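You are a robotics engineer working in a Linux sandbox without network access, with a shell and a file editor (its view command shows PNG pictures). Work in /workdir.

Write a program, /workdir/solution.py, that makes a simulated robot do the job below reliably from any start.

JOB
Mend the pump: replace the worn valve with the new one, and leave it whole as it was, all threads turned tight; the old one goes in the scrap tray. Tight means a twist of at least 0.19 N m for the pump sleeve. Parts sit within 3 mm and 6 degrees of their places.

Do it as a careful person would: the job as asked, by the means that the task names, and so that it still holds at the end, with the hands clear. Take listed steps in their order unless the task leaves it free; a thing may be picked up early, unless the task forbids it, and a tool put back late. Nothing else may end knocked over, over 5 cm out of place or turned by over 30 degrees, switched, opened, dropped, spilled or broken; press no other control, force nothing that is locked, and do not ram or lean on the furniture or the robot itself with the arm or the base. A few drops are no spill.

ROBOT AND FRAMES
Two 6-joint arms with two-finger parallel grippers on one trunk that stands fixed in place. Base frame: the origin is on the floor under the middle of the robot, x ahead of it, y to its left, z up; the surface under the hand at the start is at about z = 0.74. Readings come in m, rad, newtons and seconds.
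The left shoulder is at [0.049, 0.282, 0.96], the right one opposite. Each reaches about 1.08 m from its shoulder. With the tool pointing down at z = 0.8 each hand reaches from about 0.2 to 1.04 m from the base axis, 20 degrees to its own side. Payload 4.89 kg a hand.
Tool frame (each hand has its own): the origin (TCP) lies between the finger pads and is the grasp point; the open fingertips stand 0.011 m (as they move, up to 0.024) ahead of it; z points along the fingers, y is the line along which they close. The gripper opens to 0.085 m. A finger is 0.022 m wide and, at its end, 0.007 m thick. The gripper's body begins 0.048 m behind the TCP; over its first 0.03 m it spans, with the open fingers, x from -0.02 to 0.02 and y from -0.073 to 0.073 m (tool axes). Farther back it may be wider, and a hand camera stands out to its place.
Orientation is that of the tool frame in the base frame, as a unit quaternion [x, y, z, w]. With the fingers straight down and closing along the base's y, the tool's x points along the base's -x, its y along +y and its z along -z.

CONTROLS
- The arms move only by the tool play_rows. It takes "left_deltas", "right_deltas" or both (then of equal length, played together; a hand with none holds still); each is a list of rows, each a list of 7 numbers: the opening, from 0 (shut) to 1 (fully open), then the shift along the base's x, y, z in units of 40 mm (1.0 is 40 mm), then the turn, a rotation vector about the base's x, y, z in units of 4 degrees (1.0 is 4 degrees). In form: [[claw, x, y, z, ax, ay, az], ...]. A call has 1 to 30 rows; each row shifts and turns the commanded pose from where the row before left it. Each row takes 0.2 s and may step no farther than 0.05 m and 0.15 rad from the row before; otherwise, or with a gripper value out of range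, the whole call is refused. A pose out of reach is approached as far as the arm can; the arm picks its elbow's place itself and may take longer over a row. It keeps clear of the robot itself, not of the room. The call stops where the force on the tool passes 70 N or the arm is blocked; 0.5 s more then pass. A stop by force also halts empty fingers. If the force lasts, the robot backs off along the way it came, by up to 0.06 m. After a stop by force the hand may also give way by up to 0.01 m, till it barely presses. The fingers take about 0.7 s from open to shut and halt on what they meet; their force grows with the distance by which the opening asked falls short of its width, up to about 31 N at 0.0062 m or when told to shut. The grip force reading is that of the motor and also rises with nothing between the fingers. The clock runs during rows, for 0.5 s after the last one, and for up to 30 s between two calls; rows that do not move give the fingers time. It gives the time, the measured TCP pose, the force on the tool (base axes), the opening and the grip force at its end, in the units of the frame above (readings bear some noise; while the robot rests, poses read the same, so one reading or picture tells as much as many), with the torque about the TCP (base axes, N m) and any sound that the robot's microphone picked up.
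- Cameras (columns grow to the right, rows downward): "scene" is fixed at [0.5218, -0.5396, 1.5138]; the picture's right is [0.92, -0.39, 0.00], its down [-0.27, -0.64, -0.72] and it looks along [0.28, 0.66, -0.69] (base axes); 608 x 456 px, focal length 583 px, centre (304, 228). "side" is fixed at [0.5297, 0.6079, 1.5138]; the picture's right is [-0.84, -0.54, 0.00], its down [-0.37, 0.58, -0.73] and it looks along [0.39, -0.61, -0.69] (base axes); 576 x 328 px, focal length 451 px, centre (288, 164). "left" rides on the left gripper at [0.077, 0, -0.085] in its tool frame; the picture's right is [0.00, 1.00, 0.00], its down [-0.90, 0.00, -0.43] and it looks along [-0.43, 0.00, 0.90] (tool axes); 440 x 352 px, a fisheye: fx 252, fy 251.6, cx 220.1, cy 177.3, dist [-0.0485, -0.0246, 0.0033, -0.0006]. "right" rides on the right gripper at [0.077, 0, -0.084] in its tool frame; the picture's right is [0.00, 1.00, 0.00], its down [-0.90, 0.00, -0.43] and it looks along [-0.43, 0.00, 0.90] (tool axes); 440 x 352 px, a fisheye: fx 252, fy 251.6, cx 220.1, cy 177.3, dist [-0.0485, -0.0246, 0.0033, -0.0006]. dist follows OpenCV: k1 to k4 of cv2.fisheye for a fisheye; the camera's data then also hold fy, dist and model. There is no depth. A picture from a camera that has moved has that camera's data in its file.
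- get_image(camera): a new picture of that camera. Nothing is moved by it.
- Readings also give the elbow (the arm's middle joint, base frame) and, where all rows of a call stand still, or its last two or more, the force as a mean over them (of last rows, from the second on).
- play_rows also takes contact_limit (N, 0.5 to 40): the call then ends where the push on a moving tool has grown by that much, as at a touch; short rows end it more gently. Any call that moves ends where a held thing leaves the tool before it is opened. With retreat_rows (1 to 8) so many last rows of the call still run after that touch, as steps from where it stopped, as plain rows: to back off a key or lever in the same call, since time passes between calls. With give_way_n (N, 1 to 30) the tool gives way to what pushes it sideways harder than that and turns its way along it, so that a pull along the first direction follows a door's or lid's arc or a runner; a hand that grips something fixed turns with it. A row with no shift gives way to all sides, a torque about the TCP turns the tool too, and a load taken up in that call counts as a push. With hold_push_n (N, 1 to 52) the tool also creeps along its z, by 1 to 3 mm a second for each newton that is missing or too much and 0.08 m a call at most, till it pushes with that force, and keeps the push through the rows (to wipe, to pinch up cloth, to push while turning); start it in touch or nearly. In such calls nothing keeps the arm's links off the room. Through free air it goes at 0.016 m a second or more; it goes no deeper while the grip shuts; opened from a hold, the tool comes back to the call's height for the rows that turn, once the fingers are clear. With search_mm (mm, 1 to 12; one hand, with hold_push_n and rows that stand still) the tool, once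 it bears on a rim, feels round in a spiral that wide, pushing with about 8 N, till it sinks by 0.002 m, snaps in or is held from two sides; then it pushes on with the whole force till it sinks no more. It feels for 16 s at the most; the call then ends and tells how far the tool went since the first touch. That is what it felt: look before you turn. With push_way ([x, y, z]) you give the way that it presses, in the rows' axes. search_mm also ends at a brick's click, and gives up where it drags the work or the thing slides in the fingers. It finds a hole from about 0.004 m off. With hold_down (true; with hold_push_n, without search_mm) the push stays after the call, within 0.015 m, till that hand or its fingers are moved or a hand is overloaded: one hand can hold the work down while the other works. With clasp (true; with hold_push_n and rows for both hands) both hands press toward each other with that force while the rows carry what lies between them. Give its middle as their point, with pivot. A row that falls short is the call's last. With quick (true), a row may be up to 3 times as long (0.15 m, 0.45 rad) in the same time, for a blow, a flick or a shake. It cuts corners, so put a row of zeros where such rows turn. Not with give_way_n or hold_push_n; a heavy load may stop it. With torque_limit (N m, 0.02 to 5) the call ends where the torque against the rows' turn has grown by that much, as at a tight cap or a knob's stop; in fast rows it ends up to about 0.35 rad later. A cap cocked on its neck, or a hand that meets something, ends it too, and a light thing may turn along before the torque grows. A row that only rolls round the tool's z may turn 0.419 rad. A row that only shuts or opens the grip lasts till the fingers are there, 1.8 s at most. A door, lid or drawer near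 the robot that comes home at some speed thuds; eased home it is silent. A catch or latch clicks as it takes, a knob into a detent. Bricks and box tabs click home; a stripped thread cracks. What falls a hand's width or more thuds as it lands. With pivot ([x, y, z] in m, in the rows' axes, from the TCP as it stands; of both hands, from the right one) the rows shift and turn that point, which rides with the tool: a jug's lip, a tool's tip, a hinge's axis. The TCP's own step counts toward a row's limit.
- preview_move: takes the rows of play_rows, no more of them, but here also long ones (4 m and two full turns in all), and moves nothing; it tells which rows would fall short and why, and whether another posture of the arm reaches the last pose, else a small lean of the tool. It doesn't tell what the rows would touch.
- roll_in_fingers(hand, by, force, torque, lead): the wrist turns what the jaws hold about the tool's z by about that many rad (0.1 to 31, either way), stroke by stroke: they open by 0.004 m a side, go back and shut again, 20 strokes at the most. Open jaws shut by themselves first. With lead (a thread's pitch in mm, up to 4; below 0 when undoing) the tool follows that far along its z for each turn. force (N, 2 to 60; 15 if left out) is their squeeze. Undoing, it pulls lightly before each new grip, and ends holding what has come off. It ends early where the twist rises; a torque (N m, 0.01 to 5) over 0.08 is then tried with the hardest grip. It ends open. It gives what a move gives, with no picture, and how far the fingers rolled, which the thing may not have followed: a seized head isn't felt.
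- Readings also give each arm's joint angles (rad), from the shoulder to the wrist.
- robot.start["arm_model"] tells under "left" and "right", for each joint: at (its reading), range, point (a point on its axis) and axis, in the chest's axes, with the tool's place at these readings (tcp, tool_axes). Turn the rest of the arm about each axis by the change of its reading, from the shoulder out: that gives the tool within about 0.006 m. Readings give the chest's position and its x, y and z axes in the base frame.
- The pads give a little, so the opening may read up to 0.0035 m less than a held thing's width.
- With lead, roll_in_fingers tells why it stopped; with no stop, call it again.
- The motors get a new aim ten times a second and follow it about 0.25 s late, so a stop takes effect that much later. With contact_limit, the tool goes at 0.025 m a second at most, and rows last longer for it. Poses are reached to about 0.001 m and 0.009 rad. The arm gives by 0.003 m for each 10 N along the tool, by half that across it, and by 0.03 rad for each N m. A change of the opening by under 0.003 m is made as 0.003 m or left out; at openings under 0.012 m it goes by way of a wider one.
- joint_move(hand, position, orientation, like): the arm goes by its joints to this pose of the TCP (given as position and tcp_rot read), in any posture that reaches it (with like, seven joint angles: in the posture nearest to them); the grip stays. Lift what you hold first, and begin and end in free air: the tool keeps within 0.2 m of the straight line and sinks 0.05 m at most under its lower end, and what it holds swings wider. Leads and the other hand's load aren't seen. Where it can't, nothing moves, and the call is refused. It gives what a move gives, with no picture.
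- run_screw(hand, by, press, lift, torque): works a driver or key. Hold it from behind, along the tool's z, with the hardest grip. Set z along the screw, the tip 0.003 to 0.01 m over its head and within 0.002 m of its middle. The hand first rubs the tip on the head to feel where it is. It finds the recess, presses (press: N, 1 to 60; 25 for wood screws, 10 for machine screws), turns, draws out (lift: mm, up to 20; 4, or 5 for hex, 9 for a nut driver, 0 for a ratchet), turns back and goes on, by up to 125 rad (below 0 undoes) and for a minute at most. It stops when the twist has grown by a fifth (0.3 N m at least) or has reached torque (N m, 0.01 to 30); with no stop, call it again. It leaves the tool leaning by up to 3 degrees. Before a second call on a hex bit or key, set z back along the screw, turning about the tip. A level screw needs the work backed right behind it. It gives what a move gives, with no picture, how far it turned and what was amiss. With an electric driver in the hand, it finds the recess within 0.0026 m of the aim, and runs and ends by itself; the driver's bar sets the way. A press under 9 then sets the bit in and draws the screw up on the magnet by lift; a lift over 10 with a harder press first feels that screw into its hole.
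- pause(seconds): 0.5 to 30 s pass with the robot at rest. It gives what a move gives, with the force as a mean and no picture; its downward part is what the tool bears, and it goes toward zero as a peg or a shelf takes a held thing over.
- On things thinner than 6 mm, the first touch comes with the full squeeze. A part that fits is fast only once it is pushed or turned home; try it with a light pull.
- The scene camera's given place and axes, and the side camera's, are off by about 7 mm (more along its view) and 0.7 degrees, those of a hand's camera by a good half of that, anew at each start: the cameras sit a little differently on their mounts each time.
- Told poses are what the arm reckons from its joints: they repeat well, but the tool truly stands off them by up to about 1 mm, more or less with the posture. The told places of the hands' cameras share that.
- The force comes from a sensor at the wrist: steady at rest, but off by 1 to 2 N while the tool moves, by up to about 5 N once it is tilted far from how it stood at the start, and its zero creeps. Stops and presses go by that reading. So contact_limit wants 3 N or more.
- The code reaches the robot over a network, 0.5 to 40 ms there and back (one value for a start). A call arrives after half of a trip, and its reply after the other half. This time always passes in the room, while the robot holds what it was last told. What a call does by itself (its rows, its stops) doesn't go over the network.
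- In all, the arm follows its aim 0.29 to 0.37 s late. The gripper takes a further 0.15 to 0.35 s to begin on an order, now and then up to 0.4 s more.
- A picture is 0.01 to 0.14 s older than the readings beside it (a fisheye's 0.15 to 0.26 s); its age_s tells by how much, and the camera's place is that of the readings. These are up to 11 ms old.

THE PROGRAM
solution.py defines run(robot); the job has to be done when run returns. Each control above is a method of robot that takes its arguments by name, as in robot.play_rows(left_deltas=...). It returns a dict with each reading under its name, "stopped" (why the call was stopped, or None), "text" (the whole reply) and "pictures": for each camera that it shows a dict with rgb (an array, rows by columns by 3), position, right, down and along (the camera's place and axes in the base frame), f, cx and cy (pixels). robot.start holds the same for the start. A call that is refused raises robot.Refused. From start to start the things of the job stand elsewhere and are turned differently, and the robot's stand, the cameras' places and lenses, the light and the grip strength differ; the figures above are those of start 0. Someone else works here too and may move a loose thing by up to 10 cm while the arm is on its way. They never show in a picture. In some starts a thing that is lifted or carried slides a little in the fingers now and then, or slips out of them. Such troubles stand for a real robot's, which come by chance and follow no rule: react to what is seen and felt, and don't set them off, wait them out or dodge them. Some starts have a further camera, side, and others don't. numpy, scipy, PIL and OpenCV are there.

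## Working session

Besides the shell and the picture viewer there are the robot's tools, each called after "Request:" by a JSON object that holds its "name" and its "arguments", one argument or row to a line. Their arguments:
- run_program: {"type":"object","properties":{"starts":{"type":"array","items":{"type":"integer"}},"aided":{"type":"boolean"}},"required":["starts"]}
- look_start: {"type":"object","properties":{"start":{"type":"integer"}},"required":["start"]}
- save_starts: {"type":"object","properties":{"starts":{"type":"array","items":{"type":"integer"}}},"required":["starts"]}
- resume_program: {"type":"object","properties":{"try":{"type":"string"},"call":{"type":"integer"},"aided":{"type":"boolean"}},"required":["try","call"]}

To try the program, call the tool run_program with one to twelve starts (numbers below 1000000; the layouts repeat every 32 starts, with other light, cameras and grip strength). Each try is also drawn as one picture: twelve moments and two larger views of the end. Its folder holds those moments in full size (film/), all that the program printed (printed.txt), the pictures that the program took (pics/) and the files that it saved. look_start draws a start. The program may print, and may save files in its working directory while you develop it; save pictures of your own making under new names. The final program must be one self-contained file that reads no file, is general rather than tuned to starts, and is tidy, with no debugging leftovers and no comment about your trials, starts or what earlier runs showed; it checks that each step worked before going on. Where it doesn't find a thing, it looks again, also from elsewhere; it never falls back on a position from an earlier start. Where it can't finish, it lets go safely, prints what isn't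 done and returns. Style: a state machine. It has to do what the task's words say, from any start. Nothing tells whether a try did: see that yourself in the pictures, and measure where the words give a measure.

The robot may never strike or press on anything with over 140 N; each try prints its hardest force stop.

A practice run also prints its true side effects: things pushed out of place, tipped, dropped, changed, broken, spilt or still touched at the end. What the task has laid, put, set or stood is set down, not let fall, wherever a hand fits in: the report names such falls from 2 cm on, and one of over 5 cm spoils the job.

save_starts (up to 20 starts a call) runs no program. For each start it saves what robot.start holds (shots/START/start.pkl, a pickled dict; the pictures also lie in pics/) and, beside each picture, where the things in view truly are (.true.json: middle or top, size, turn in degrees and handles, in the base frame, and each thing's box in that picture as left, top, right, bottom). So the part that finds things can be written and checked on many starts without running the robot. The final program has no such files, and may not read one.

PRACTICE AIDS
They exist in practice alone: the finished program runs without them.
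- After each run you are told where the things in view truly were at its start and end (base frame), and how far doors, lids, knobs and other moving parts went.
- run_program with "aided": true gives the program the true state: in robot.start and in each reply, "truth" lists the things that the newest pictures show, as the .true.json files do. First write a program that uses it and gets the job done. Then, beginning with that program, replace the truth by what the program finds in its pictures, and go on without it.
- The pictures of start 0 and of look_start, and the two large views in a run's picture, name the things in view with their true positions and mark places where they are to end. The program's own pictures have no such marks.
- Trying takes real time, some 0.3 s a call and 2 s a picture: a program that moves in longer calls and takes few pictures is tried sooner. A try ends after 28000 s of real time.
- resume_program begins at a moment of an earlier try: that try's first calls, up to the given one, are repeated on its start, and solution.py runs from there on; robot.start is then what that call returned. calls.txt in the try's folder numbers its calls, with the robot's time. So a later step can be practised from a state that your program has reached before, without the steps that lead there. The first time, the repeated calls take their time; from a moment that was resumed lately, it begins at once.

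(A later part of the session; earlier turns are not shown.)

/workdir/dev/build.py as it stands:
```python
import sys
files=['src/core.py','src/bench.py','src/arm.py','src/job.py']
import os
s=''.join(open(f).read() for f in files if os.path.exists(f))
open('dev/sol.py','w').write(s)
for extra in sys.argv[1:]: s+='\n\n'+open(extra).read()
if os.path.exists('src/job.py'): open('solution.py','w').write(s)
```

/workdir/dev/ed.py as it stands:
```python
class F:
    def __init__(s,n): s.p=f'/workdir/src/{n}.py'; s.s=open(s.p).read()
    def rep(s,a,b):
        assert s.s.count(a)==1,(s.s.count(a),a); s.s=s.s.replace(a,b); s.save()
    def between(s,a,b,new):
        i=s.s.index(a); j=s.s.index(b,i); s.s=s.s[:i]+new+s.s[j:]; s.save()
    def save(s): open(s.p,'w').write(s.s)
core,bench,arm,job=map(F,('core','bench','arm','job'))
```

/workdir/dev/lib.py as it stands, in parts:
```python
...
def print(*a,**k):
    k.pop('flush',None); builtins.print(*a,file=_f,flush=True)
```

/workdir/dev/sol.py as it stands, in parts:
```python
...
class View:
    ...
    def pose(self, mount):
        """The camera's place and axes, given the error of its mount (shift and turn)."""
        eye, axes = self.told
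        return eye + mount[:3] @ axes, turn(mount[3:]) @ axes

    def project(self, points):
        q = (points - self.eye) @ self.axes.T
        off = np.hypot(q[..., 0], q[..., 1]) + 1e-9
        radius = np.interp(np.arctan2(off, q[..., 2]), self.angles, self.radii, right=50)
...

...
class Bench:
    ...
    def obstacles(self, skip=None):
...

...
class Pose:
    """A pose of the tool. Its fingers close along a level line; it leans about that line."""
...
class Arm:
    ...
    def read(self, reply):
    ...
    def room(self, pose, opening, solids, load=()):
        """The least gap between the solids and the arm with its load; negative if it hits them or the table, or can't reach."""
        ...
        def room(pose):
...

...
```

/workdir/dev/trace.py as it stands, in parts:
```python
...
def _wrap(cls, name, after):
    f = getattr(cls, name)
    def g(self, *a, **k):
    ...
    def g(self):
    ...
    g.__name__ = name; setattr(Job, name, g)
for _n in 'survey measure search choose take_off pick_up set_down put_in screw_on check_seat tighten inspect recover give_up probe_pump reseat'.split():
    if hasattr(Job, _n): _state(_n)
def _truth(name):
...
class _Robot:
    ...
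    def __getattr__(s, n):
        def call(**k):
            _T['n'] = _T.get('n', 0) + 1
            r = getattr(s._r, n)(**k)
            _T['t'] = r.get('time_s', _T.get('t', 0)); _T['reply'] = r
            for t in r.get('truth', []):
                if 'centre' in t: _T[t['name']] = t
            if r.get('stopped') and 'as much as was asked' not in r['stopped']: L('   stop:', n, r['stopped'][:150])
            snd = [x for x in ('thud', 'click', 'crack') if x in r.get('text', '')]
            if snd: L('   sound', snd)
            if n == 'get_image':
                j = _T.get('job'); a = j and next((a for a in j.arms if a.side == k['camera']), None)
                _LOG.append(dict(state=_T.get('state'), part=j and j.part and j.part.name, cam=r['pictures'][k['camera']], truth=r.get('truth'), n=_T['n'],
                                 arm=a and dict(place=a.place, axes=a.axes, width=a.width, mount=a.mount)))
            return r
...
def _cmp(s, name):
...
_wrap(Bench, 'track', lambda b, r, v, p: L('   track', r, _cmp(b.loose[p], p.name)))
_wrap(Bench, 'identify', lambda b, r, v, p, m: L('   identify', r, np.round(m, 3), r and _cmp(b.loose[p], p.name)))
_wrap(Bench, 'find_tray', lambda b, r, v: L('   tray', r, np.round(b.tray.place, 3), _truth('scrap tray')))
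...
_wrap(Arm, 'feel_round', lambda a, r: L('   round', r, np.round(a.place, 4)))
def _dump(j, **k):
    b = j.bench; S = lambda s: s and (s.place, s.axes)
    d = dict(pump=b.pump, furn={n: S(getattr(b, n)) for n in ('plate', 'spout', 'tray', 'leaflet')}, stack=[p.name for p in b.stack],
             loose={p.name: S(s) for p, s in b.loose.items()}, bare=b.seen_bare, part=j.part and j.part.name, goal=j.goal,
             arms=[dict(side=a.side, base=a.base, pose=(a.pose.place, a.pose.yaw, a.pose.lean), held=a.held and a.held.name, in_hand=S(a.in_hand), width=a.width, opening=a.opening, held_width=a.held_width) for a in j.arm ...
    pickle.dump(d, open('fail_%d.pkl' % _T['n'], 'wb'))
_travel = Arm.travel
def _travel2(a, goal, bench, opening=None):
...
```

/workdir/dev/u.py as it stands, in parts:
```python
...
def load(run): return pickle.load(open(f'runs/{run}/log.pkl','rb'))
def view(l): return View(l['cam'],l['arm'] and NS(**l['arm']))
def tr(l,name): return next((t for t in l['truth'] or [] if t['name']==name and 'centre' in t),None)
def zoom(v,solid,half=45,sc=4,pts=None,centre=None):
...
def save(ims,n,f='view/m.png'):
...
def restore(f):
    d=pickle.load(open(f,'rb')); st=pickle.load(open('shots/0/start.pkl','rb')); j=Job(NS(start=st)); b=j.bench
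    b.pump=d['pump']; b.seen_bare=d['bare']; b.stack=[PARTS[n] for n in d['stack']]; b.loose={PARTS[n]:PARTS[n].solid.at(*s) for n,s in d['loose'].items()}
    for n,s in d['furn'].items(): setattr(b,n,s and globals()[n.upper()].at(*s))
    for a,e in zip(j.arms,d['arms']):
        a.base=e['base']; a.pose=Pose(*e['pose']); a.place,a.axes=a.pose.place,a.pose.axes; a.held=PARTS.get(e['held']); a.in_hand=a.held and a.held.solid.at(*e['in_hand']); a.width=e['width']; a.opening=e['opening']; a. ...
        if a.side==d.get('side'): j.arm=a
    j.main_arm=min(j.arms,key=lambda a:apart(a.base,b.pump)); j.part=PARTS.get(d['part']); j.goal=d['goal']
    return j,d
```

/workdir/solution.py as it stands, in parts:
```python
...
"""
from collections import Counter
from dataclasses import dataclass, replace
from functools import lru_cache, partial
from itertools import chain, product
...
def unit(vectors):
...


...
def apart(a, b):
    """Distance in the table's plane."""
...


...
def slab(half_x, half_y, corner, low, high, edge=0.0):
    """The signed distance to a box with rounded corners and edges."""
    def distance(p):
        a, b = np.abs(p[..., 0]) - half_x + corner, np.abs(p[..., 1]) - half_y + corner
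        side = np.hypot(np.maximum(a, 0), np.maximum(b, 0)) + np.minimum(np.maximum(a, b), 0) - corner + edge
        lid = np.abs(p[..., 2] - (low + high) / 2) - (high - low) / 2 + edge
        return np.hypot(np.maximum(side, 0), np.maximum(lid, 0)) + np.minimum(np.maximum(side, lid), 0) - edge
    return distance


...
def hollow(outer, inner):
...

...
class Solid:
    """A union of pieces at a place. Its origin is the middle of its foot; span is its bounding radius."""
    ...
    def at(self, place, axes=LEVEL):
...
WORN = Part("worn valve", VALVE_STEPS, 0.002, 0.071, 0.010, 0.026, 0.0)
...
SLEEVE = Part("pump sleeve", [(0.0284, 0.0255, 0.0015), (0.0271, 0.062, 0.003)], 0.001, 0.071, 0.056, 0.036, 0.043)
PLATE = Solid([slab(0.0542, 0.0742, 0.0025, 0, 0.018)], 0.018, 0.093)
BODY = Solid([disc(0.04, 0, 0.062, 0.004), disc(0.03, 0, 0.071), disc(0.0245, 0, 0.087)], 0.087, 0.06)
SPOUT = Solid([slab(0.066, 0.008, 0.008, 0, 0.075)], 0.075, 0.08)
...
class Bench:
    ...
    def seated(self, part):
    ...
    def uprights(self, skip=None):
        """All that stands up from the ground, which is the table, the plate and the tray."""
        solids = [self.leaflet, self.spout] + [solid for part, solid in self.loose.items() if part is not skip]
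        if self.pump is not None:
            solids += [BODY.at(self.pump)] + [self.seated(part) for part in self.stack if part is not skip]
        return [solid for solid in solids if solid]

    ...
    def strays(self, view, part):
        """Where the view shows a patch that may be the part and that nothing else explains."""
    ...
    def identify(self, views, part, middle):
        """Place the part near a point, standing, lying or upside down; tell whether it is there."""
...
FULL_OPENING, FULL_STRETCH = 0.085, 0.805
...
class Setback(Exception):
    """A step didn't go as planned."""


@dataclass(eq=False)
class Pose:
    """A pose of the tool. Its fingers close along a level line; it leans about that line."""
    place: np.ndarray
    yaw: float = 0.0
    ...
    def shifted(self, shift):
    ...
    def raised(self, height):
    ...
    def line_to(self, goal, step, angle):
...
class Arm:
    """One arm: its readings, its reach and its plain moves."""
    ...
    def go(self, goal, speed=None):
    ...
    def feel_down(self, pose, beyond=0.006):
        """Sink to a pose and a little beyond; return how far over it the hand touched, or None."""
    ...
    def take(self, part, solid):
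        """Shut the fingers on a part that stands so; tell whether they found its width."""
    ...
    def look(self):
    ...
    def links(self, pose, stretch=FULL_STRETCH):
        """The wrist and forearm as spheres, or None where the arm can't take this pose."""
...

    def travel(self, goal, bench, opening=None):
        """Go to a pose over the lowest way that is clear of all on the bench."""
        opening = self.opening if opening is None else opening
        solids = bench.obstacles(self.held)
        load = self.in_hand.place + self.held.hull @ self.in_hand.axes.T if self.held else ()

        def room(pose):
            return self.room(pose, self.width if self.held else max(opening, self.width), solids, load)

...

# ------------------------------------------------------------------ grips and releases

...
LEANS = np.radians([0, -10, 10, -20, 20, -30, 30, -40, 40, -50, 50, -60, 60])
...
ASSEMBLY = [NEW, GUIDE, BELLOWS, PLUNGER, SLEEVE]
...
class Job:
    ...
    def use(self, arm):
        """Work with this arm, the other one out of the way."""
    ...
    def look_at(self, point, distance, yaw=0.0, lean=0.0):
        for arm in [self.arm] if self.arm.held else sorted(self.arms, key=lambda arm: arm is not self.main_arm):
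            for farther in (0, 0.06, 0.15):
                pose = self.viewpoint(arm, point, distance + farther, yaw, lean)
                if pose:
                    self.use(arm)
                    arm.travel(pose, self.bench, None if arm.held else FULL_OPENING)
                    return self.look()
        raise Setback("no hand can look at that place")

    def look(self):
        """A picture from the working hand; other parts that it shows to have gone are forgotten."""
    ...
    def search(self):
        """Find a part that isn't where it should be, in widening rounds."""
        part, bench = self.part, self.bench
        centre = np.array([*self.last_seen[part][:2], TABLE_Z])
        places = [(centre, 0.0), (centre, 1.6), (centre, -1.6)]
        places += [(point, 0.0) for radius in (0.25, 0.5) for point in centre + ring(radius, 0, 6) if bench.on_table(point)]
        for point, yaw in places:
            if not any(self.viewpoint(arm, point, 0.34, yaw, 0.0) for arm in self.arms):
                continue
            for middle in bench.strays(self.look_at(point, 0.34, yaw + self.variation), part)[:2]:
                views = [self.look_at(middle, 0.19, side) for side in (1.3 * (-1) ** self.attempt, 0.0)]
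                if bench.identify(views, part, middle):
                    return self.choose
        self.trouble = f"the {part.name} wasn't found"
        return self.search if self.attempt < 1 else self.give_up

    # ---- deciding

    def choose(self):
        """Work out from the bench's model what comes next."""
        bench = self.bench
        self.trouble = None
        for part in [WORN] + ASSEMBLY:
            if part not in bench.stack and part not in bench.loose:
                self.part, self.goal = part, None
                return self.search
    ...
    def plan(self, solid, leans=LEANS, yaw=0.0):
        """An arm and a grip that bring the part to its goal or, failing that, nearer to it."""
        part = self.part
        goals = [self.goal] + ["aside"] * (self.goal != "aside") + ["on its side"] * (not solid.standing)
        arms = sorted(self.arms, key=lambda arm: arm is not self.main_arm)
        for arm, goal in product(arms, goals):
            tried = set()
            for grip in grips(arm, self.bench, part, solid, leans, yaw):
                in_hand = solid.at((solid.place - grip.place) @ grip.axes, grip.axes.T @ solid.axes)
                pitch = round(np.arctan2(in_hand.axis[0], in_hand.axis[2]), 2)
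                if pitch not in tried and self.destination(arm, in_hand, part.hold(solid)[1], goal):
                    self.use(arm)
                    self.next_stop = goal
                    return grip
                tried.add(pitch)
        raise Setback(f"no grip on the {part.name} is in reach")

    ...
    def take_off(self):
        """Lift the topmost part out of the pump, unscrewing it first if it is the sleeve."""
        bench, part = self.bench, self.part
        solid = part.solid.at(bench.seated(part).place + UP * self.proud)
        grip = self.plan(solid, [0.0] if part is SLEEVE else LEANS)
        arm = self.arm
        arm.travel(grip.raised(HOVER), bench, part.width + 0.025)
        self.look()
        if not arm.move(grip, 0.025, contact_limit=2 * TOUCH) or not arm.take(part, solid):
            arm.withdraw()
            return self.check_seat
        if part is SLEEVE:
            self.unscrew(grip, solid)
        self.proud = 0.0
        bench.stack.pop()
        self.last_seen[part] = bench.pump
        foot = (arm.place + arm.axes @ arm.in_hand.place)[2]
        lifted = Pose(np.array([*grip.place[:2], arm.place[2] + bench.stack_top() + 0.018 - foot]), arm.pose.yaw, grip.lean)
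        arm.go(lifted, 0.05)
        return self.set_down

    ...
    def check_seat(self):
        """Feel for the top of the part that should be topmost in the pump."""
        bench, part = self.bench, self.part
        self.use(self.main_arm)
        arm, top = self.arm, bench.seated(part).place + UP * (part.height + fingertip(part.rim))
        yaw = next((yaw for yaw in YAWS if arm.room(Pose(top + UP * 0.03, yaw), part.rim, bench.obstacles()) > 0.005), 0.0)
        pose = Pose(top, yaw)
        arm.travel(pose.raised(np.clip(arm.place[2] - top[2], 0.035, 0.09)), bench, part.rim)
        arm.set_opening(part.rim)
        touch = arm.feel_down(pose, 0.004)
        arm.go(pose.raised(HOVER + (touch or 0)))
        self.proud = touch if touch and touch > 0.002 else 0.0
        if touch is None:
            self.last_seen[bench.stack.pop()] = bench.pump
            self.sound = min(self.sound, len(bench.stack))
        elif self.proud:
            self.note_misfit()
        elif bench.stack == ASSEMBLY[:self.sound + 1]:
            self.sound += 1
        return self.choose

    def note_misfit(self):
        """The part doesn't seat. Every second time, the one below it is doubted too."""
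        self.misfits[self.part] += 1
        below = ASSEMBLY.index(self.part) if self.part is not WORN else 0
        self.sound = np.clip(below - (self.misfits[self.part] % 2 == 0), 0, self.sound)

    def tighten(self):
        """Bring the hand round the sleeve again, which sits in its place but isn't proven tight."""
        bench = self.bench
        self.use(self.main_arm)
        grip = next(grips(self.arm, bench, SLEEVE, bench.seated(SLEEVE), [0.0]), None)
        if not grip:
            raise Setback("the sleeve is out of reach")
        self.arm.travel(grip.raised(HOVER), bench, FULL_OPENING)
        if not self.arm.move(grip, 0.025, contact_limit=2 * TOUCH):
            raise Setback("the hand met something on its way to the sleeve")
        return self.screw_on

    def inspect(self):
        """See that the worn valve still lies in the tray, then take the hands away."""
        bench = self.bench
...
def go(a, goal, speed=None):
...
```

```bash
cd /workdir && ls runs/025_*/fail_*.pkl | tr '\n' ' ' | cut -c1-900; cat > /tmp/a.py <<'E'
exec(open('dev/u.py').read())
for f in sorted(glob.glob('runs/025_*/fail_*.pkl')):
    j,d=restore(f)
    if 'to' not in d: continue
    a=j.arm; g=Pose(*d['to']); S=j.bench.obstacles()
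    print(f,a.side,a.place,np.degrees([a.pose.yaw,a.pose.lean]),'->',g.place,np.degrees([g.yaw,g.lean]),'room',a.room(a.pose,a.width,S),a.room(g,.085,S),'leaf',j.bench.leaflet.place)
E
python3 /tmp/a.py
```

```text
runs/025_start143/fail_237.pkl runs/025_start149/fail_297.pkl runs/025_start149/fail_300.pkl runs/025_start149/fail_303.pkl runs/025_start149/fail_306.pkl runs/025_start149/fail_309.pkl runs/025_start149/fail_312.pkl runs/025_start159/fail_334.pkl runs/025_start159/fail_506.pkl runs/025_start160/fail_289.pkl runs/025_start160/fail_321.pkl runs/025_start160/fail_350.pkl runs/025_start160/fail_362.pkl runs/025_start160/fail_396.pkl runs/025_start160/fail_415.pkl runs/025_start160/fail_446.pkl runs/025_start161/fail_192.pkl runs/025_start161/fail_225.pkl runs/025_start163/fail_137.pkl runs/025_start163/fail_140.pkl runs/025_start163/fail_143.pkl runs/025_start163/fail_146.pkl runs/025_start163/fail_149.pkl runs/025_start163/fail_152.pkl runs/025_start163/fail_154.pkl runs/025_start163/fail_156.pkl 
runs/025_start143/fail_237.pkl left [0.97 0.51 0.93] [ 30.28 -20.29] -> [0.67 0.54 0.95] [-30.  40.] room 0.02455798557363653 0.020463458990720246 leaf [1.16 0.12 0.74]
runs/025_start159/fail_334.pkl left [0.67 0.53 0.86] [ 90.29 -30.08] -> [0.72 0.57 0.88] [-45.  40.] room 0.03699742390585323 0.021619649155581677 leaf [1.09 0.09 0.74]
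runs/025_start159/fail_506.pkl left [ 0.94 -0.03  0.95] [105.09  39.96] -> [0.89 0.15 0.96] [-135.    0.] room 0.0790614287428283 0.12679254768512055 leaf [1.09 0.09 0.74]
runs/025_start160/fail_289.pkl left [0.5  0.47 0.89] [-75.05  29.66] -> [0.45 0.45 0.88] [ 60. -20.] room 0.046029094403596926 0.03983368481317556 leaf [1.13 0.14 0.74]
runs/025_start160/fail_321.pkl left [0.75 0.16 0.96] [-60.   -0.3] -> [ 0.73 -0.38  0.85] [105.  60.] room 0.125714179285801 0.07073933947910002 leaf [1.13 0.14 0.74]
runs/025_start160/fail_350.pkl left [0.49 0.47 0.89] [-74.95  30.05] -> [0.45 0.44 0.88] [ 60. -20.] room 0.05116814939780273 0.04343592182582612 leaf [1.13 0.14 0.74]
runs/025_start160/fail_362.pkl left [0.68 0.55 0.84] [ 90.18 -40.13] -> [0.74 0.6  0.87] [-45.  50.] room 0.04501248297840112 0.022613608539013064 leaf [1.13 0.14 0.74]
runs/025_start160/fail_396.pkl left [0.5  0.47 0.89] [-75.07  30.36] -> [0.43 0.46 0.88] [ 45. -20.] room 0.05253248498484897 0.032689328315571364 leaf [1.13 0.14 0.74]
runs/025_start160/fail_415.pkl left [0.66 0.55 0.84] [ 75.34 -40.14] -> [0.75 0.59 0.87] [-45.  50.] room 0.030325967008796237 0.025104358412027072 leaf [1.13 0.14 0.74]
runs/025_start160/fail_446.pkl left [0.5  0.47 0.89] [-75.06  30.08] -> [0.45 0.44 0.88] [ 60. -20.] room 0.05168031829486125 0.04377367658707937 leaf [1.13 0.14 0.74]
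runs/025_start161/fail_192.pkl left [0.94 0.54 0.92] [ 44.68 -20.13] -> [0.58 0.56 0.95] [-60.  40.] room 0.022384354292380157 0.023376315824744393 leaf [1.1  0.25 0.74]
runs/025_start161/fail_225.pkl left [0.94 0.53 0.92] [ 44.79 -20.01] -> [0.45 0.49 0.9 ] [ 60. -30.] room 0.022904086371658514 0.03768733648081268 leaf [1.1  0.25 0.74]
```

```bash
cd /workdir && cat > /tmp/a.py <<'E'
exec(open('dev/u.py').read())
L=load('025_start159'); ims=[]
k=0
for i,l in enumerate(L):
    t=tr(l,'valve guide')
    if l['state']=='search' and t and l['n']>213:
        v=view(l); c=np.array(t['centre']); d=np.linalg.norm(v.eye-c)
        if d<.26 and np.linalg.norm(v.project(c)-v.centre)<50:
            ims.append(zoom(v,None,60,3,centre=c)); print(i,t['centre'],t['tilt'])
            k+=1
            if k==4: break
save(ims,4)
E
python3 /tmp/a.py
```

```text
35 [0.762, 0.114, 0.754] 0
36 [0.762, 0.114, 0.754] 0
38 [0.762, 0.114, 0.754] 0
39 [0.762, 0.114, 0.754] 0
```

View /workdir/view/m.png

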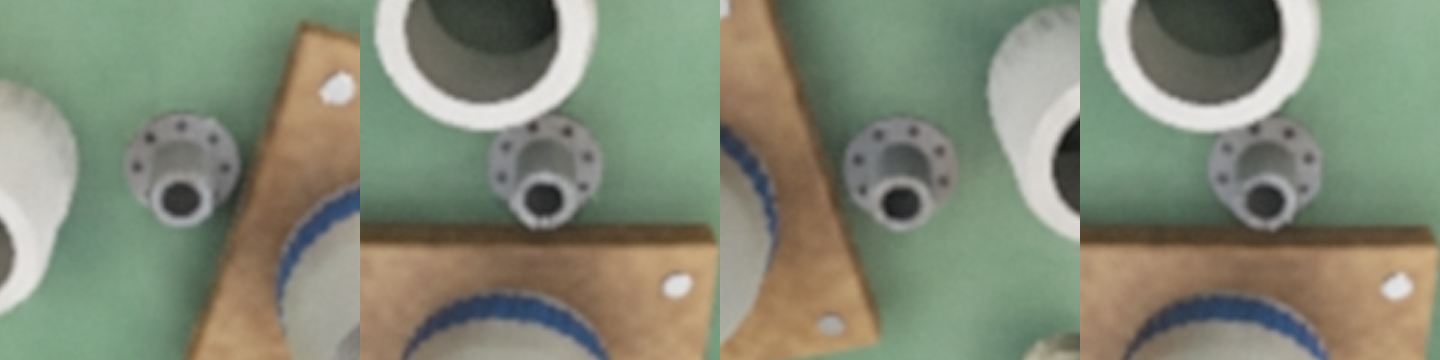

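```bash
cd /workdir && cp -r src /tmp/src_024 && cat > /tmp/e.py <<'E'
exec(open('dev/ed.py').read())
core.rep('''BODY = Solid(''','''PLATE_EDGE = Solid([hollow(PLATE.pieces[0], slab(0.052, 0.072, 0, -1, 1))], 0.018, 0.093)
BODY = Solid(''')
bench.rep('''        solids = [self.leaflet, self.spout] + [solid for part, solid in self.loose.items() if part is not skip]
''','''        solids = [self.leaflet, self.spout, self.plate and PLATE_EDGE.at(self.plate.place, self.plate.axes)]
        solids += [solid for part, solid in self.loose.items() if part is not skip]
''')
arm.rep('''    """A step didn't go as planned."""

''','''    """A step didn't go as planned."""


class OutOfReach(Setback):
    """No clear pose or way was found for a step."""

''')
arm.between('    def travel(','# ------------------------------------------------------------------ grips','''    def way(self, start, goal, room):
        """The corners of the lowest way between two poses on which there is room, or an empty list."""
        def over(pose, z, stretch):
            pose = pose.raised(z - pose.place[2])
            for _ in range(25):
                if self.links(pose, stretch) is not None:
                    break
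                pose = pose.shifted(0.01 * unit((self.base - pose.place) * [1, 1, 0]))
            return pose

        def clear(way, gap):
            first, last = min(gap, room(start) - 0.003), np.clip(room(goal) - 0.004, 0, gap)
            leasts = [first, gap, last] if len(way) > 2 else [last]
            return all(room(pose) >= least for a, b, least in zip(way, way[1:], leasts) for pose in a.line_to(b, 0.015, 0.15))

        heights = np.arange(max(start.place[2], goal.place[2]), 1.26, 0.02)
        ways = (way for gap, stretch in product((0.015, 0.005), (FULL_STRETCH, 0.76, 0.7))
                for way in chain([[start, goal]], ([start, over(start, z, stretch), over(goal, z, stretch), goal] for z in heights))
                if clear(way, gap))
        return next(ways, [])[1:]

    def travel(self, goal, bench, opening=None):
        """Go to a pose clear of all on the bench, if need be by way of the rest pose."""
        opening = self.opening if opening is None else opening
        load = self.in_hand.place + self.held.hull @ self.in_hand.axes.T if self.held else ()
        room = partial(self.room, opening=self.width if self.held else max(opening, self.width), solids=bench.obstacles(self.held), load=load)
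        way = self.way(self.pose, goal, room)
        if not way:
            legs = self.way(self.pose, self.rest, room), self.way(self.rest, goal, room)
            if not all(legs):
                raise OutOfReach("there is no clear way for the arm")
            way = legs[0] + legs[1]
        if len(way) > 1:
            self.go(way.pop(0))
        if not self.held:
            self.opening = min(opening, FULL_OPENING)
        for pose in way:
            self.go(pose)


''')
core.rep('from collections import Counter\n','from collections import Counter\nfrom contextlib import suppress\n')
job.rep('''                if pose:
                    self.use(arm)
                    arm.travel(pose, self.bench, None if arm.held else FULL_OPENING)
                    return self.look()
        raise Setback("no hand can look at that place")''','''                if pose:
                    with suppress(OutOfReach):
                        self.use(arm)
                        arm.travel(pose, self.bench, None if arm.held else FULL_OPENING)
                        return self.look()
        raise OutOfReach("no hand can look at that place")''')
job.between('        for point, yaw in places:','        self.trouble = f"the {part.name} wasn','''        for point, yaw in places:
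            with suppress(OutOfReach):
                if any(self.examine(middle) for middle in bench.strays(self.look_at(point, 0.34, yaw + self.variation), part)[:2]):
                    return self.choose
''')
job.rep('''    # ---- deciding
''','''    def examine(self, middle):
        """Look closely at a patch from up to three sides; tell whether it is the part."""
        bench, views = self.bench, []
        for yaw in (1.3, 0.0, -1.3):
            with suppress(OutOfReach):
                views.append(self.look_at(middle, 0.19, yaw + self.variation))
                near = [patch for patch in bench.strays(views[-1], self.part) if apart(patch, middle) < 0.05]
                if not near and len(views) == 1:
                    return False
                middle = near[0] if near else middle
                if any(bench.identify([view, views[-1]], self.part, middle) for view in views[:-1]):
                    return True
        return False

    # ---- deciding
''')
job.rep('raise Setback(f"no grip on the','raise OutOfReach(f"no grip on the')
job.rep('touch = arm.feel_down(pose, 0.004)','touch = arm.feel_down(pose, 0.008)')
job.rep('grip = self.plan(solid, [0.0] if part is SLEEVE else LEANS)','grip = self.plan(solid, [0.0] if part is SLEEVE else LEANS, self.variation)')
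job.rep('''            raise Setback("the hand met something on its way to the sleeve")
''','''            raise Setback("the hand met something on its way to the sleeve")
        if not self.arm.take(SLEEVE, bench.seated(SLEEVE)):
            self.note_absent()
            raise Setback("the sleeve isn't on the pump")
''')
job.rep('''            self.last_seen[bench.stack.pop()] = bench.pump
            self.sound = min(self.sound, len(bench.stack))
        elif self.proud:''','''            self.note_absent()
        elif self.proud:''')
job.rep('''    def note_misfit(self):''','''    def note_absent(self):
        self.last_seen[self.bench.stack.pop()] = self.bench.pump
        self.sound = min(self.sound, len(self.bench.stack))

    def note_misfit(self):''')
E
python3 /tmp/e.py && cat > dev/drop.py <<'E'
# dev only: lets parts fall on purpose at random moments, to practise the recovery
import random
_play = Arm.play
_D = {}
_note = Arm.note_hold
def note_hold(a, part, solid):
    _note(a, part, solid)
    if not _D: _D.update(r=random.Random(int(a.robot.start['pictures']['scene']['rgb'].astype(int).sum()) + SALT), n=Counter(), total=0)
    r, j = _D['r'], _T['job']
    key = part.name, j.goal
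    _D['at'] = None
    if _T['state'] != 'tighten' and part in DROP_PARTS and _D['n'][key] < 1 and r.random() < CHANCE:
        _D.update(at=_T['t'] + r.uniform(*TIMES), key=key)
Arm.note_hold = note_hold
def play(a, rows, **o):
    if a.held and _D.get('at') and 'hold_push_n' not in o:
        k = max(0, int((_D['at'] - _T['t']) / 0.2))
        if k < len(rows):
            _D['at'] = None; _D['n'][_D['key']] += 1; _D['total'] += 1
            rr = [[0.0 if i < k else min(1, a.width / .085 + .15), *map(float, row)] for i, row in enumerate((list(rows) + [np.zeros(6)] * 3)[:k + 3])]
            a.read(a.robot.play_rows(**{a.side + '_deltas': rr[-30:]}, **o))
            a.robot.pause(seconds=1.0)
            L('   DROP', a.held.name, _T['state'], 'at', np.round(a.place, 3), 'off pump %.3f' % apart(a.place, _T['job'].bench.pump), 'call', _T['n'])
            _play(a, [np.zeros(6)] * 3)
            L('   STILL HELD')
            raise Setback('dev: drop failed')
    return _play(a, rows, **o)
Arm.play = play
E
python3 - <<'E'
s=open('/workdir/dev/trace.py').read()
s=s.replace("arm=a and dict(place=a.place, axes=a.axes, width=a.width, mount=a.mount)))","arm=a and dict(place=a.place, axes=a.axes, width=a.width, mount=a.mount), snap=j and j.bench.pump is not None and _snap(j)))")
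s=s.replace("def _dump(j, **k):","def _dump(j, **k): pickle.dump(_snap(j, **k), open('fail_%d.pkl' % _T['n'], 'wb'))\ndef _snap(j, **k):")
s=s.replace("bare=b.seen_bare,","bare=b.seen_bare.copy(),")
s=s.replace("    pickle.dump(d, open('fail_%d.pkl' % _T['n'], 'wb'))\n","    return d\n")
s=s.replace("_wrap(Bench, 'identify', lambda b, r, v, p, m: L('   identify', r, np.round(m, 3), r and _cmp(b.loose[p], p.name)))","_wrap(Bench, 'identify', lambda b, r, v, p, m: (_LOG[-1].setdefault('ident', []).append((v[0].idx, m, r)), L('   identify', r, len(_LOG) - 1, np.round(m, 3), _cmp(b.loose[p], p.name) if r else (_truth(p.name), _T.get(p.name, {}).get('tilt')))))\n_wrap(Arm, 'look', lambda a, r: setattr(r, 'idx', len(_LOG) - 1))")
s=s.replace("probe_pump reseat","nudge")
open('/workdir/dev/trace.py','w').write(s)
s=open('/workdir/dev/u.py').read()
s=s.replace("    d=pickle.load(open(f,'rb')); st=","    d=f if isinstance(f,dict) else pickle.load(open(f,'rb')); st=")
open('/workdir/dev/u.py','w').write(s)
E
cat > /tmp/cfg.py <<'E'
SALT, CHANCE, TIMES = 1, 0.6, (1.5, 9.5)
DROP_PARTS = [WORN] + ASSEMBLY
E
python3 dev/build.py dev/trace.py /tmp/cfg.py dev/drop.py && python3 -c "
import ast;ast.parse(open('solution.py').read())" && cat > /tmp/a.py <<'E'
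exec(open('dev/u.py').read())
for f in sorted(glob.glob('runs/025_*/fail_*.pkl')):
    j,d=restore(f)
    if 'to' not in d: continue
    a=j.arm; g=Pose(*d['to']); W=[]; a.go=lambda p:W.append(p); t=time.time()
    try: a.travel(g,j.bench,d['opening'])
    except OutOfReach: pass
    print(f,len(W),round(time.time()-t,1))
E
python3 /tmp/a.py
```

```text
runs/025_start143/fail_237.pkl 0 2.9
runs/025_start159/fail_334.pkl 0 2.3
runs/025_start159/fail_506.pkl 2 1.4
runs/025_start160/fail_289.pkl 2 2.3
runs/025_start160/fail_321.pkl 2 1.6
runs/025_start160/fail_350.pkl 2 2.4
runs/025_start160/fail_362.pkl 0 2.4
runs/025_start160/fail_396.pkl 2 2.4
runs/025_start160/fail_415.pkl 0 2.4
runs/025_start160/fail_446.pkl 2 2.4
runs/025_start161/fail_192.pkl 0 2.7
runs/025_start161/fail_225.pkl 0 3.1
```

```bash
cd /workdir && cat > /tmp/e.py <<'E'
exec(open('dev/ed.py').read())
job.between('                near = [patch for patch','                if any(bench.identify([view','''                middle = next((patch for patch in bench.strays(views[-1], self.part) if apart(patch, middle) < 0.05), middle)
''')
E
python3 /tmp/e.py && python3 dev/build.py dev/trace.py /tmp/cfg.py dev/drop.py
```

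```text
(no output)
```

Request:
{"name": "run_program", "arguments": {
  "starts": [164,165,166,167,168,169,170,171,172,173,174,175],
  "aided": true
}}

```text
start 164: the program ran to its end; ended at 653 s after 311 calls; force stops 0; side effects: pump sleeve on the floor; picture: runs/026_start164/film.png
truly, at the start (base frame, m): new valve middle [0.702, 0.113, 0.757], turned -23.0 degrees; pump plunger middle [0.74, 0.25, 0.875], turned -90.0 degrees; pump sleeve middle [0.74, 0.25, 0.842], turned -90.0 degrees; scrap tray top [0.826, 0.098, 0.744], turned -60.0 degrees
truly, at the end (base frame, m): new valve middle [0.702, 0.113, 0.757], turned -23.0 degrees; pump bellows middle [0.74, 0.25, 0.842], turned -90.0 degrees; pump plunger middle [0.741, 0.25, 0.875], turned -90.0 degrees; pump sleeve middle [-0.125, 0.256, 0.028], turned -70.0 degrees; scrap tray top [0.826, 0.098, 0.744], turned -60.0 degrees
Stopped, because the arm fell short of its aim. Not done: the worn valve isn't in the tray; the new valve isn't in the pump; the pump sleeve isn't in the pump; the sleeve isn't proven tight.

start 165: the program ran to its end; ended at 426 s after 250 calls; force stops 0; side effects: none; picture: runs/026_start165/film.png
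truly, at the start (base frame, m): new valve middle [0.834, 0.038, 0.757], turned -4.0 degrees; pump plunger middle [0.89, 0.15, 0.875], turned -90.0 degrees; pump sleeve middle [0.89, 0.15, 0.842], turned -90.0 degrees; scrap tray top [0.861, -0.089, 0.744], turned -80.0 degrees
truly, at the end (base frame, m): new valve middle [0.834, 0.038, 0.757], turned -4.0 degrees; valve guide middle [0.73, 0.0, 0.754], turned -90.0 degrees; pump bellows middle [0.851, 0.311, 0.763], turned -90.0 degrees; pump plunger middle [0.75, 0.22, 0.757], turned -77.0 degrees; pump sleeve middle [0.75, 0.109, 0.771], turned 108.0 degrees; worn valve middle [0.809, 0.194, 0.749], turned -12.0 degrees; scrap tray top [0.861, -0.089, 0.744], turned -80.0 degrees
Stopped, because the step 'pick_up' kept failing. Not done: the worn valve isn't in the tray; the new valve isn't in the pump; the valve guide isn't in the pump; the pump bellows isn't in the pump; the pump plunger isn't in the pump; the pump sleeve isn't in the pump; the sleeve isn't proven tight.

start 166: the program ran to its end; ended at 309 s after 170 calls; force stops 0; side effects: none; picture: runs/026_start166/film.png
truly, at the start (base frame, m): new valve middle [0.791, 0.147, 0.757], turned 50.0 degrees; pump plunger middle [0.84, 0.25, 0.875], turned -90.0 degrees; pump sleeve middle [0.84, 0.25, 0.842], turned -90.0 degrees; scrap tray top [0.823, 0.042, 0.744], turned -169.0 degrees
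truly, at the end (base frame, m): new valve middle [0.791, 0.147, 0.757], turned 50.0 degrees; valve guide middle [0.84, 0.25, 0.829], turned -90.0 degrees; pump bellows middle [0.557, 0.651, 0.759], turned 78.0 degrees; pump plunger middle [0.812, 0.369, 0.757], turned -90.0 degrees; pump sleeve middle [0.743, 0.249, 0.771], turned -44.0 degrees; scrap tray top [0.823, 0.042, 0.744], turned -169.0 degrees
Stopped, because no grip on the pump bellows is in reach. Not done: the worn valve isn't in the tray; the new valve isn't in the pump; the pump bellows isn't in the pump; the pump plunger isn't in the pump; the pump sleeve isn't in the pump; the sleeve isn't proven tight.

start 167: the program ran to its end; ended at 751 s after 434 calls; force stops 0; side effects: none; picture: runs/026_start167/film.png
truly, at the start (base frame, m): new valve middle [0.909, 0.036, 0.757], turned -31.0 degrees; pump plunger middle [0.79, 0.15, 0.875], turned -90.0 degrees; pump sleeve middle [0.79, 0.15, 0.842], turned -90.0 degrees; scrap tray top [0.79, -0.117, 0.744], turned -91.0 degrees; scrap tray middle [0.79, -0.117, 0.751], turned -91.0 degrees
truly, at the end (base frame, m): new valve middle [0.79, 0.15, 0.828], turned -32.0 degrees; pump plunger middle [0.79, 0.15, 0.875], turned -39.0 degrees; pump sleeve middle [0.79, 0.15, 0.842], turned -75.0 degrees; worn valve middle [0.783, -0.116, 0.761], turned -134.0 degrees; scrap tray top [0.79, -0.117, 0.744], turned -91.0 degrees
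The pump is mended: the new valve is in, the sleeve is tight and the worn valve lies in the tray.

start 168: the program ran to its end; ended at 954 s after 477 calls; force stops 0; side effects: none; picture: runs/026_start168/film.png
truly, at the start (base frame, m): new valve middle [0.735, 0.133, 0.757], turned -101.0 degrees; pump plunger middle [0.84, 0.2, 0.875], turned -90.0 degrees; pump sleeve middle [0.84, 0.2, 0.842], turned -90.0 degrees; scrap tray top [0.953, 0.043, 0.744], turned -80.0 degrees
truly, at the end (base frame, m): new valve middle [0.84, 0.2, 0.828], turned -107.0 degrees; pump plunger middle [0.839, 0.2, 0.875], turned -62.0 degrees; pump sleeve middle [0.84, 0.2, 0.842], turned -60.0 degrees; worn valve middle [0.952, 0.041, 0.761], turned -60.0 degrees; scrap tray top [0.953, 0.042, 0.744], turned -80.0 degrees
The pump is mended: the new valve is in, the sleeve is tight and the worn valve lies in the tray.

start 169: the program ran to its end; ended at 732 s after 405 calls; force stops 0; side effects: none; picture: runs/026_start169/film.png
truly, at the start (base frame, m): new valve middle [0.855, 0.181, 0.757], turned 104.0 degrees; pump plunger middle [0.74, 0.15, 0.875], turned -90.0 degrees; pump sleeve middle [0.74, 0.15, 0.842], turned -90.0 degrees; scrap tray top [0.787, -0.161, 0.744], turned -97.0 degrees; scrap tray middle [0.787, -0.161, 0.751], turned -97.0 degrees
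truly, at the end (base frame, m): new valve middle [0.74, 0.151, 0.828], turned 140.0 degrees; pump plunger middle [0.74, 0.151, 0.875], turned -56.0 degrees; pump sleeve middle [0.74, 0.15, 0.842], turned 37.0 degrees; worn valve middle [0.802, -0.148, 0.761], turned -90.0 degrees; scrap tray top [0.787, -0.161, 0.744], turned -97.0 degrees
The pump is mended: the new valve is in, the sleeve is tight and the worn valve lies in the tray.

start 170: the program ran to its end; ended at 228 s after 123 calls; force stops 0; side effects: none; picture: runs/026_start170/film.png
truly, at the start (base frame, m): new valve middle [0.799, -0.006, 0.757], turned 128.0 degrees; pump plunger middle [0.89, 0.15, 0.875], turned -90.0 degrees; pump sleeve middle [0.89, 0.15, 0.842], turned -90.0 degrees; scrap tray top [0.93, -0.158, 0.744], turned -83.0 degrees
truly, at the end (base frame, m): new valve middle [0.799, -0.006, 0.757], turned 128.0 degrees; valve guide middle [0.89, 0.15, 0.829], turned -90.0 degrees; pump bellows middle [0.915, 0.254, 0.759], turned -65.0 degrees; pump plunger middle [0.775, 0.27, 0.757], turned -90.0 degrees; pump sleeve middle [0.75, 0.149, 0.771], turned -91.0 degrees; worn valve middle [0.89, 0.15, 0.828], turned -90.0 degrees; scrap tray top [0.93, -0.158, 0.744], turned -83.0 degrees
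Stopped, because no grip on the pump bellows is in reach. Not done: the worn valve isn't in the tray; the new valve isn't in the pump; the pump bellows isn't in the pump; the pump plunger isn't in the pump; the pump sleeve isn't in the pump; the sleeve isn't proven tight.

start 171: the program ran to its end; ended at 979 s after 633 calls; force stops 0; side effects: pump valve worn was dropped, not set down; picture: runs/026_start171/film.png
truly, at the start (base frame, m): new valve middle [0.8, 0.074, 0.757], turned 164.0 degrees; pump plunger middle [0.69, 0.1, 0.875], turned -90.0 degrees; pump sleeve middle [0.69, 0.1, 0.842], turned -90.0 degrees; scrap tray top [0.613, -0.092, 0.744], turned 99.0 degrees; scrap tray middle [0.613, -0.092, 0.751], turned 99.0 degrees
truly, at the end (base frame, m): new valve middle [0.69, 0.101, 0.828], turned 163.0 degrees; pump bellows middle [0.691, 0.101, 0.842], turned -163.0 degrees; pump plunger middle [0.691, 0.101, 0.875], turned -60.0 degrees; pump sleeve middle [0.482, 0.194, 0.768], turned -121.0 degrees; worn valve middle [0.611, -0.094, 0.761], turned -92.0 degrees; scrap tray top [0.613, -0.092, 0.744], turned 99.0 degrees
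Stopped, because the step 'tighten' kept failing. Not done: the sleeve isn't proven tight.

start 172: the program ran to its end; ended at 946 s after 562 calls; force stops 0; side effects: none; picture: runs/026_start172/film.png
truly, at the start (base frame, m): new valve middle [0.925, 0.027, 0.757], turned 136.0 degrees; pump plunger middle [0.74, 0.2, 0.875], turned -90.0 degrees; pump sleeve middle [0.74, 0.2, 0.842], turned -90.0 degrees; scrap tray top [0.712, -0.048, 0.744], turned 91.0 degrees; scrap tray middle [0.712, -0.048, 0.751], turned 91.0 degrees
truly, at the end (base frame, m): new valve middle [0.74, 0.2, 0.828], turned 67.0 degrees; pump plunger middle [0.74, 0.201, 0.875], turned 28.0 degrees; pump sleeve middle [0.74, 0.2, 0.842], turned 89.0 degrees; worn valve middle [0.709, -0.05, 0.761], turned -105.0 degrees; scrap tray top [0.712, -0.048, 0.744], turned 91.0 degrees
The pump is mended: the new valve is in, the sleeve is tight and the worn valve lies in the tray.

start 173: the program ran to its end; ended at 234 s after 123 calls; force stops 0; side effects: none; picture: runs/026_start173/film.png
truly, at the start (base frame, m): new valve middle [0.95, 0.077, 0.757], turned -101.0 degrees; pump plunger middle [0.79, 0.1, 0.875], turned -90.0 degrees; pump sleeve middle [0.79, 0.1, 0.842], turned -90.0 degrees; scrap tray top [0.787, -0.212, 0.744], turned 128.0 degrees; scrap tray middle [0.787, -0.212, 0.751], turned 128.0 degrees
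truly, at the end (base frame, m): new valve middle [0.95, 0.077, 0.757], turned -101.0 degrees; valve guide middle [0.79, 0.101, 0.829], turned -90.0 degrees; pump bellows middle [0.618, 0.133, 0.759], turned -51.0 degrees; pump plunger middle [0.791, 0.26, 0.757], turned -90.0 degrees; pump sleeve middle [0.65, 0.098, 0.771], turned -90.0 degrees; scrap tray top [0.787, -0.212, 0.744], turned 128.0 degrees
Stopped, because no grip on the pump bellows is in reach. Not done: the worn valve isn't in the tray; the new valve isn't in the pump; the pump bellows isn't in the pump; the pump plunger isn't in the pump; the pump sleeve isn't in the pump; the sleeve isn't proven tight.

start 174: the program ran to its end; ended at 928 s after 457 calls; force stops 0; side effects: none; picture: runs/026_start174/film.png
truly, at the start (base frame, m): new valve middle [0.88, 0.119, 0.757], turned -31.0 degrees; pump plunger middle [0.79, 0.2, 0.875], turned -90.0 degrees; pump sleeve middle [0.79, 0.2, 0.842], turned -90.0 degrees; scrap tray top [0.829, -0.072, 0.744], turned -102.0 degrees
truly, at the end (base frame, m): new valve middle [0.79, 0.2, 0.828], turned -39.0 degrees; pump plunger middle [0.79, 0.2, 0.875], turned -59.0 degrees; pump sleeve middle [0.79, 0.2, 0.848], turned -89.0 degrees; worn valve middle [0.825, -0.074, 0.761], turned -90.0 degrees; scrap tray top [0.829, -0.072, 0.744], turned -102.0 degrees
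Stopped, because the step 'take_off' kept failing. Not done: the sleeve isn't proven tight.

start 175: the program ran to its end; ended at 791 s after 488 calls; force stops 0; side effects: none; picture: runs/026_start175/film.png
truly, at the start (base frame, m): new valve middle [0.952, -0.03, 0.757], turned -161.0 degrees; pump plunger middle [0.84, 0.15, 0.875], turned -90.0 degrees; pump sleeve middle [0.84, 0.15, 0.842], turned -90.0 degrees; scrap tray top [0.867, -0.15, 0.744], turned -118.0 degrees
truly, at the end (base frame, m): new valve middle [0.84, 0.151, 0.828], turned -106.0 degrees; pump bellows middle [0.84, 0.15, 0.842], turned -97.0 degrees; pump plunger middle [0.84, 0.151, 0.875], turned -15.0 degrees; pump sleeve middle [0.701, 0.147, 0.767], turned 16.0 degrees; worn valve middle [0.864, -0.144, 0.761], turned -105.0 degrees; scrap tray top [0.867, -0.15, 0.744], turned -118.0 degrees
Stopped, because there is no place for the pump sleeve. Not done: the pump sleeve isn't in the pump; the sleeve isn't proven tight.
```

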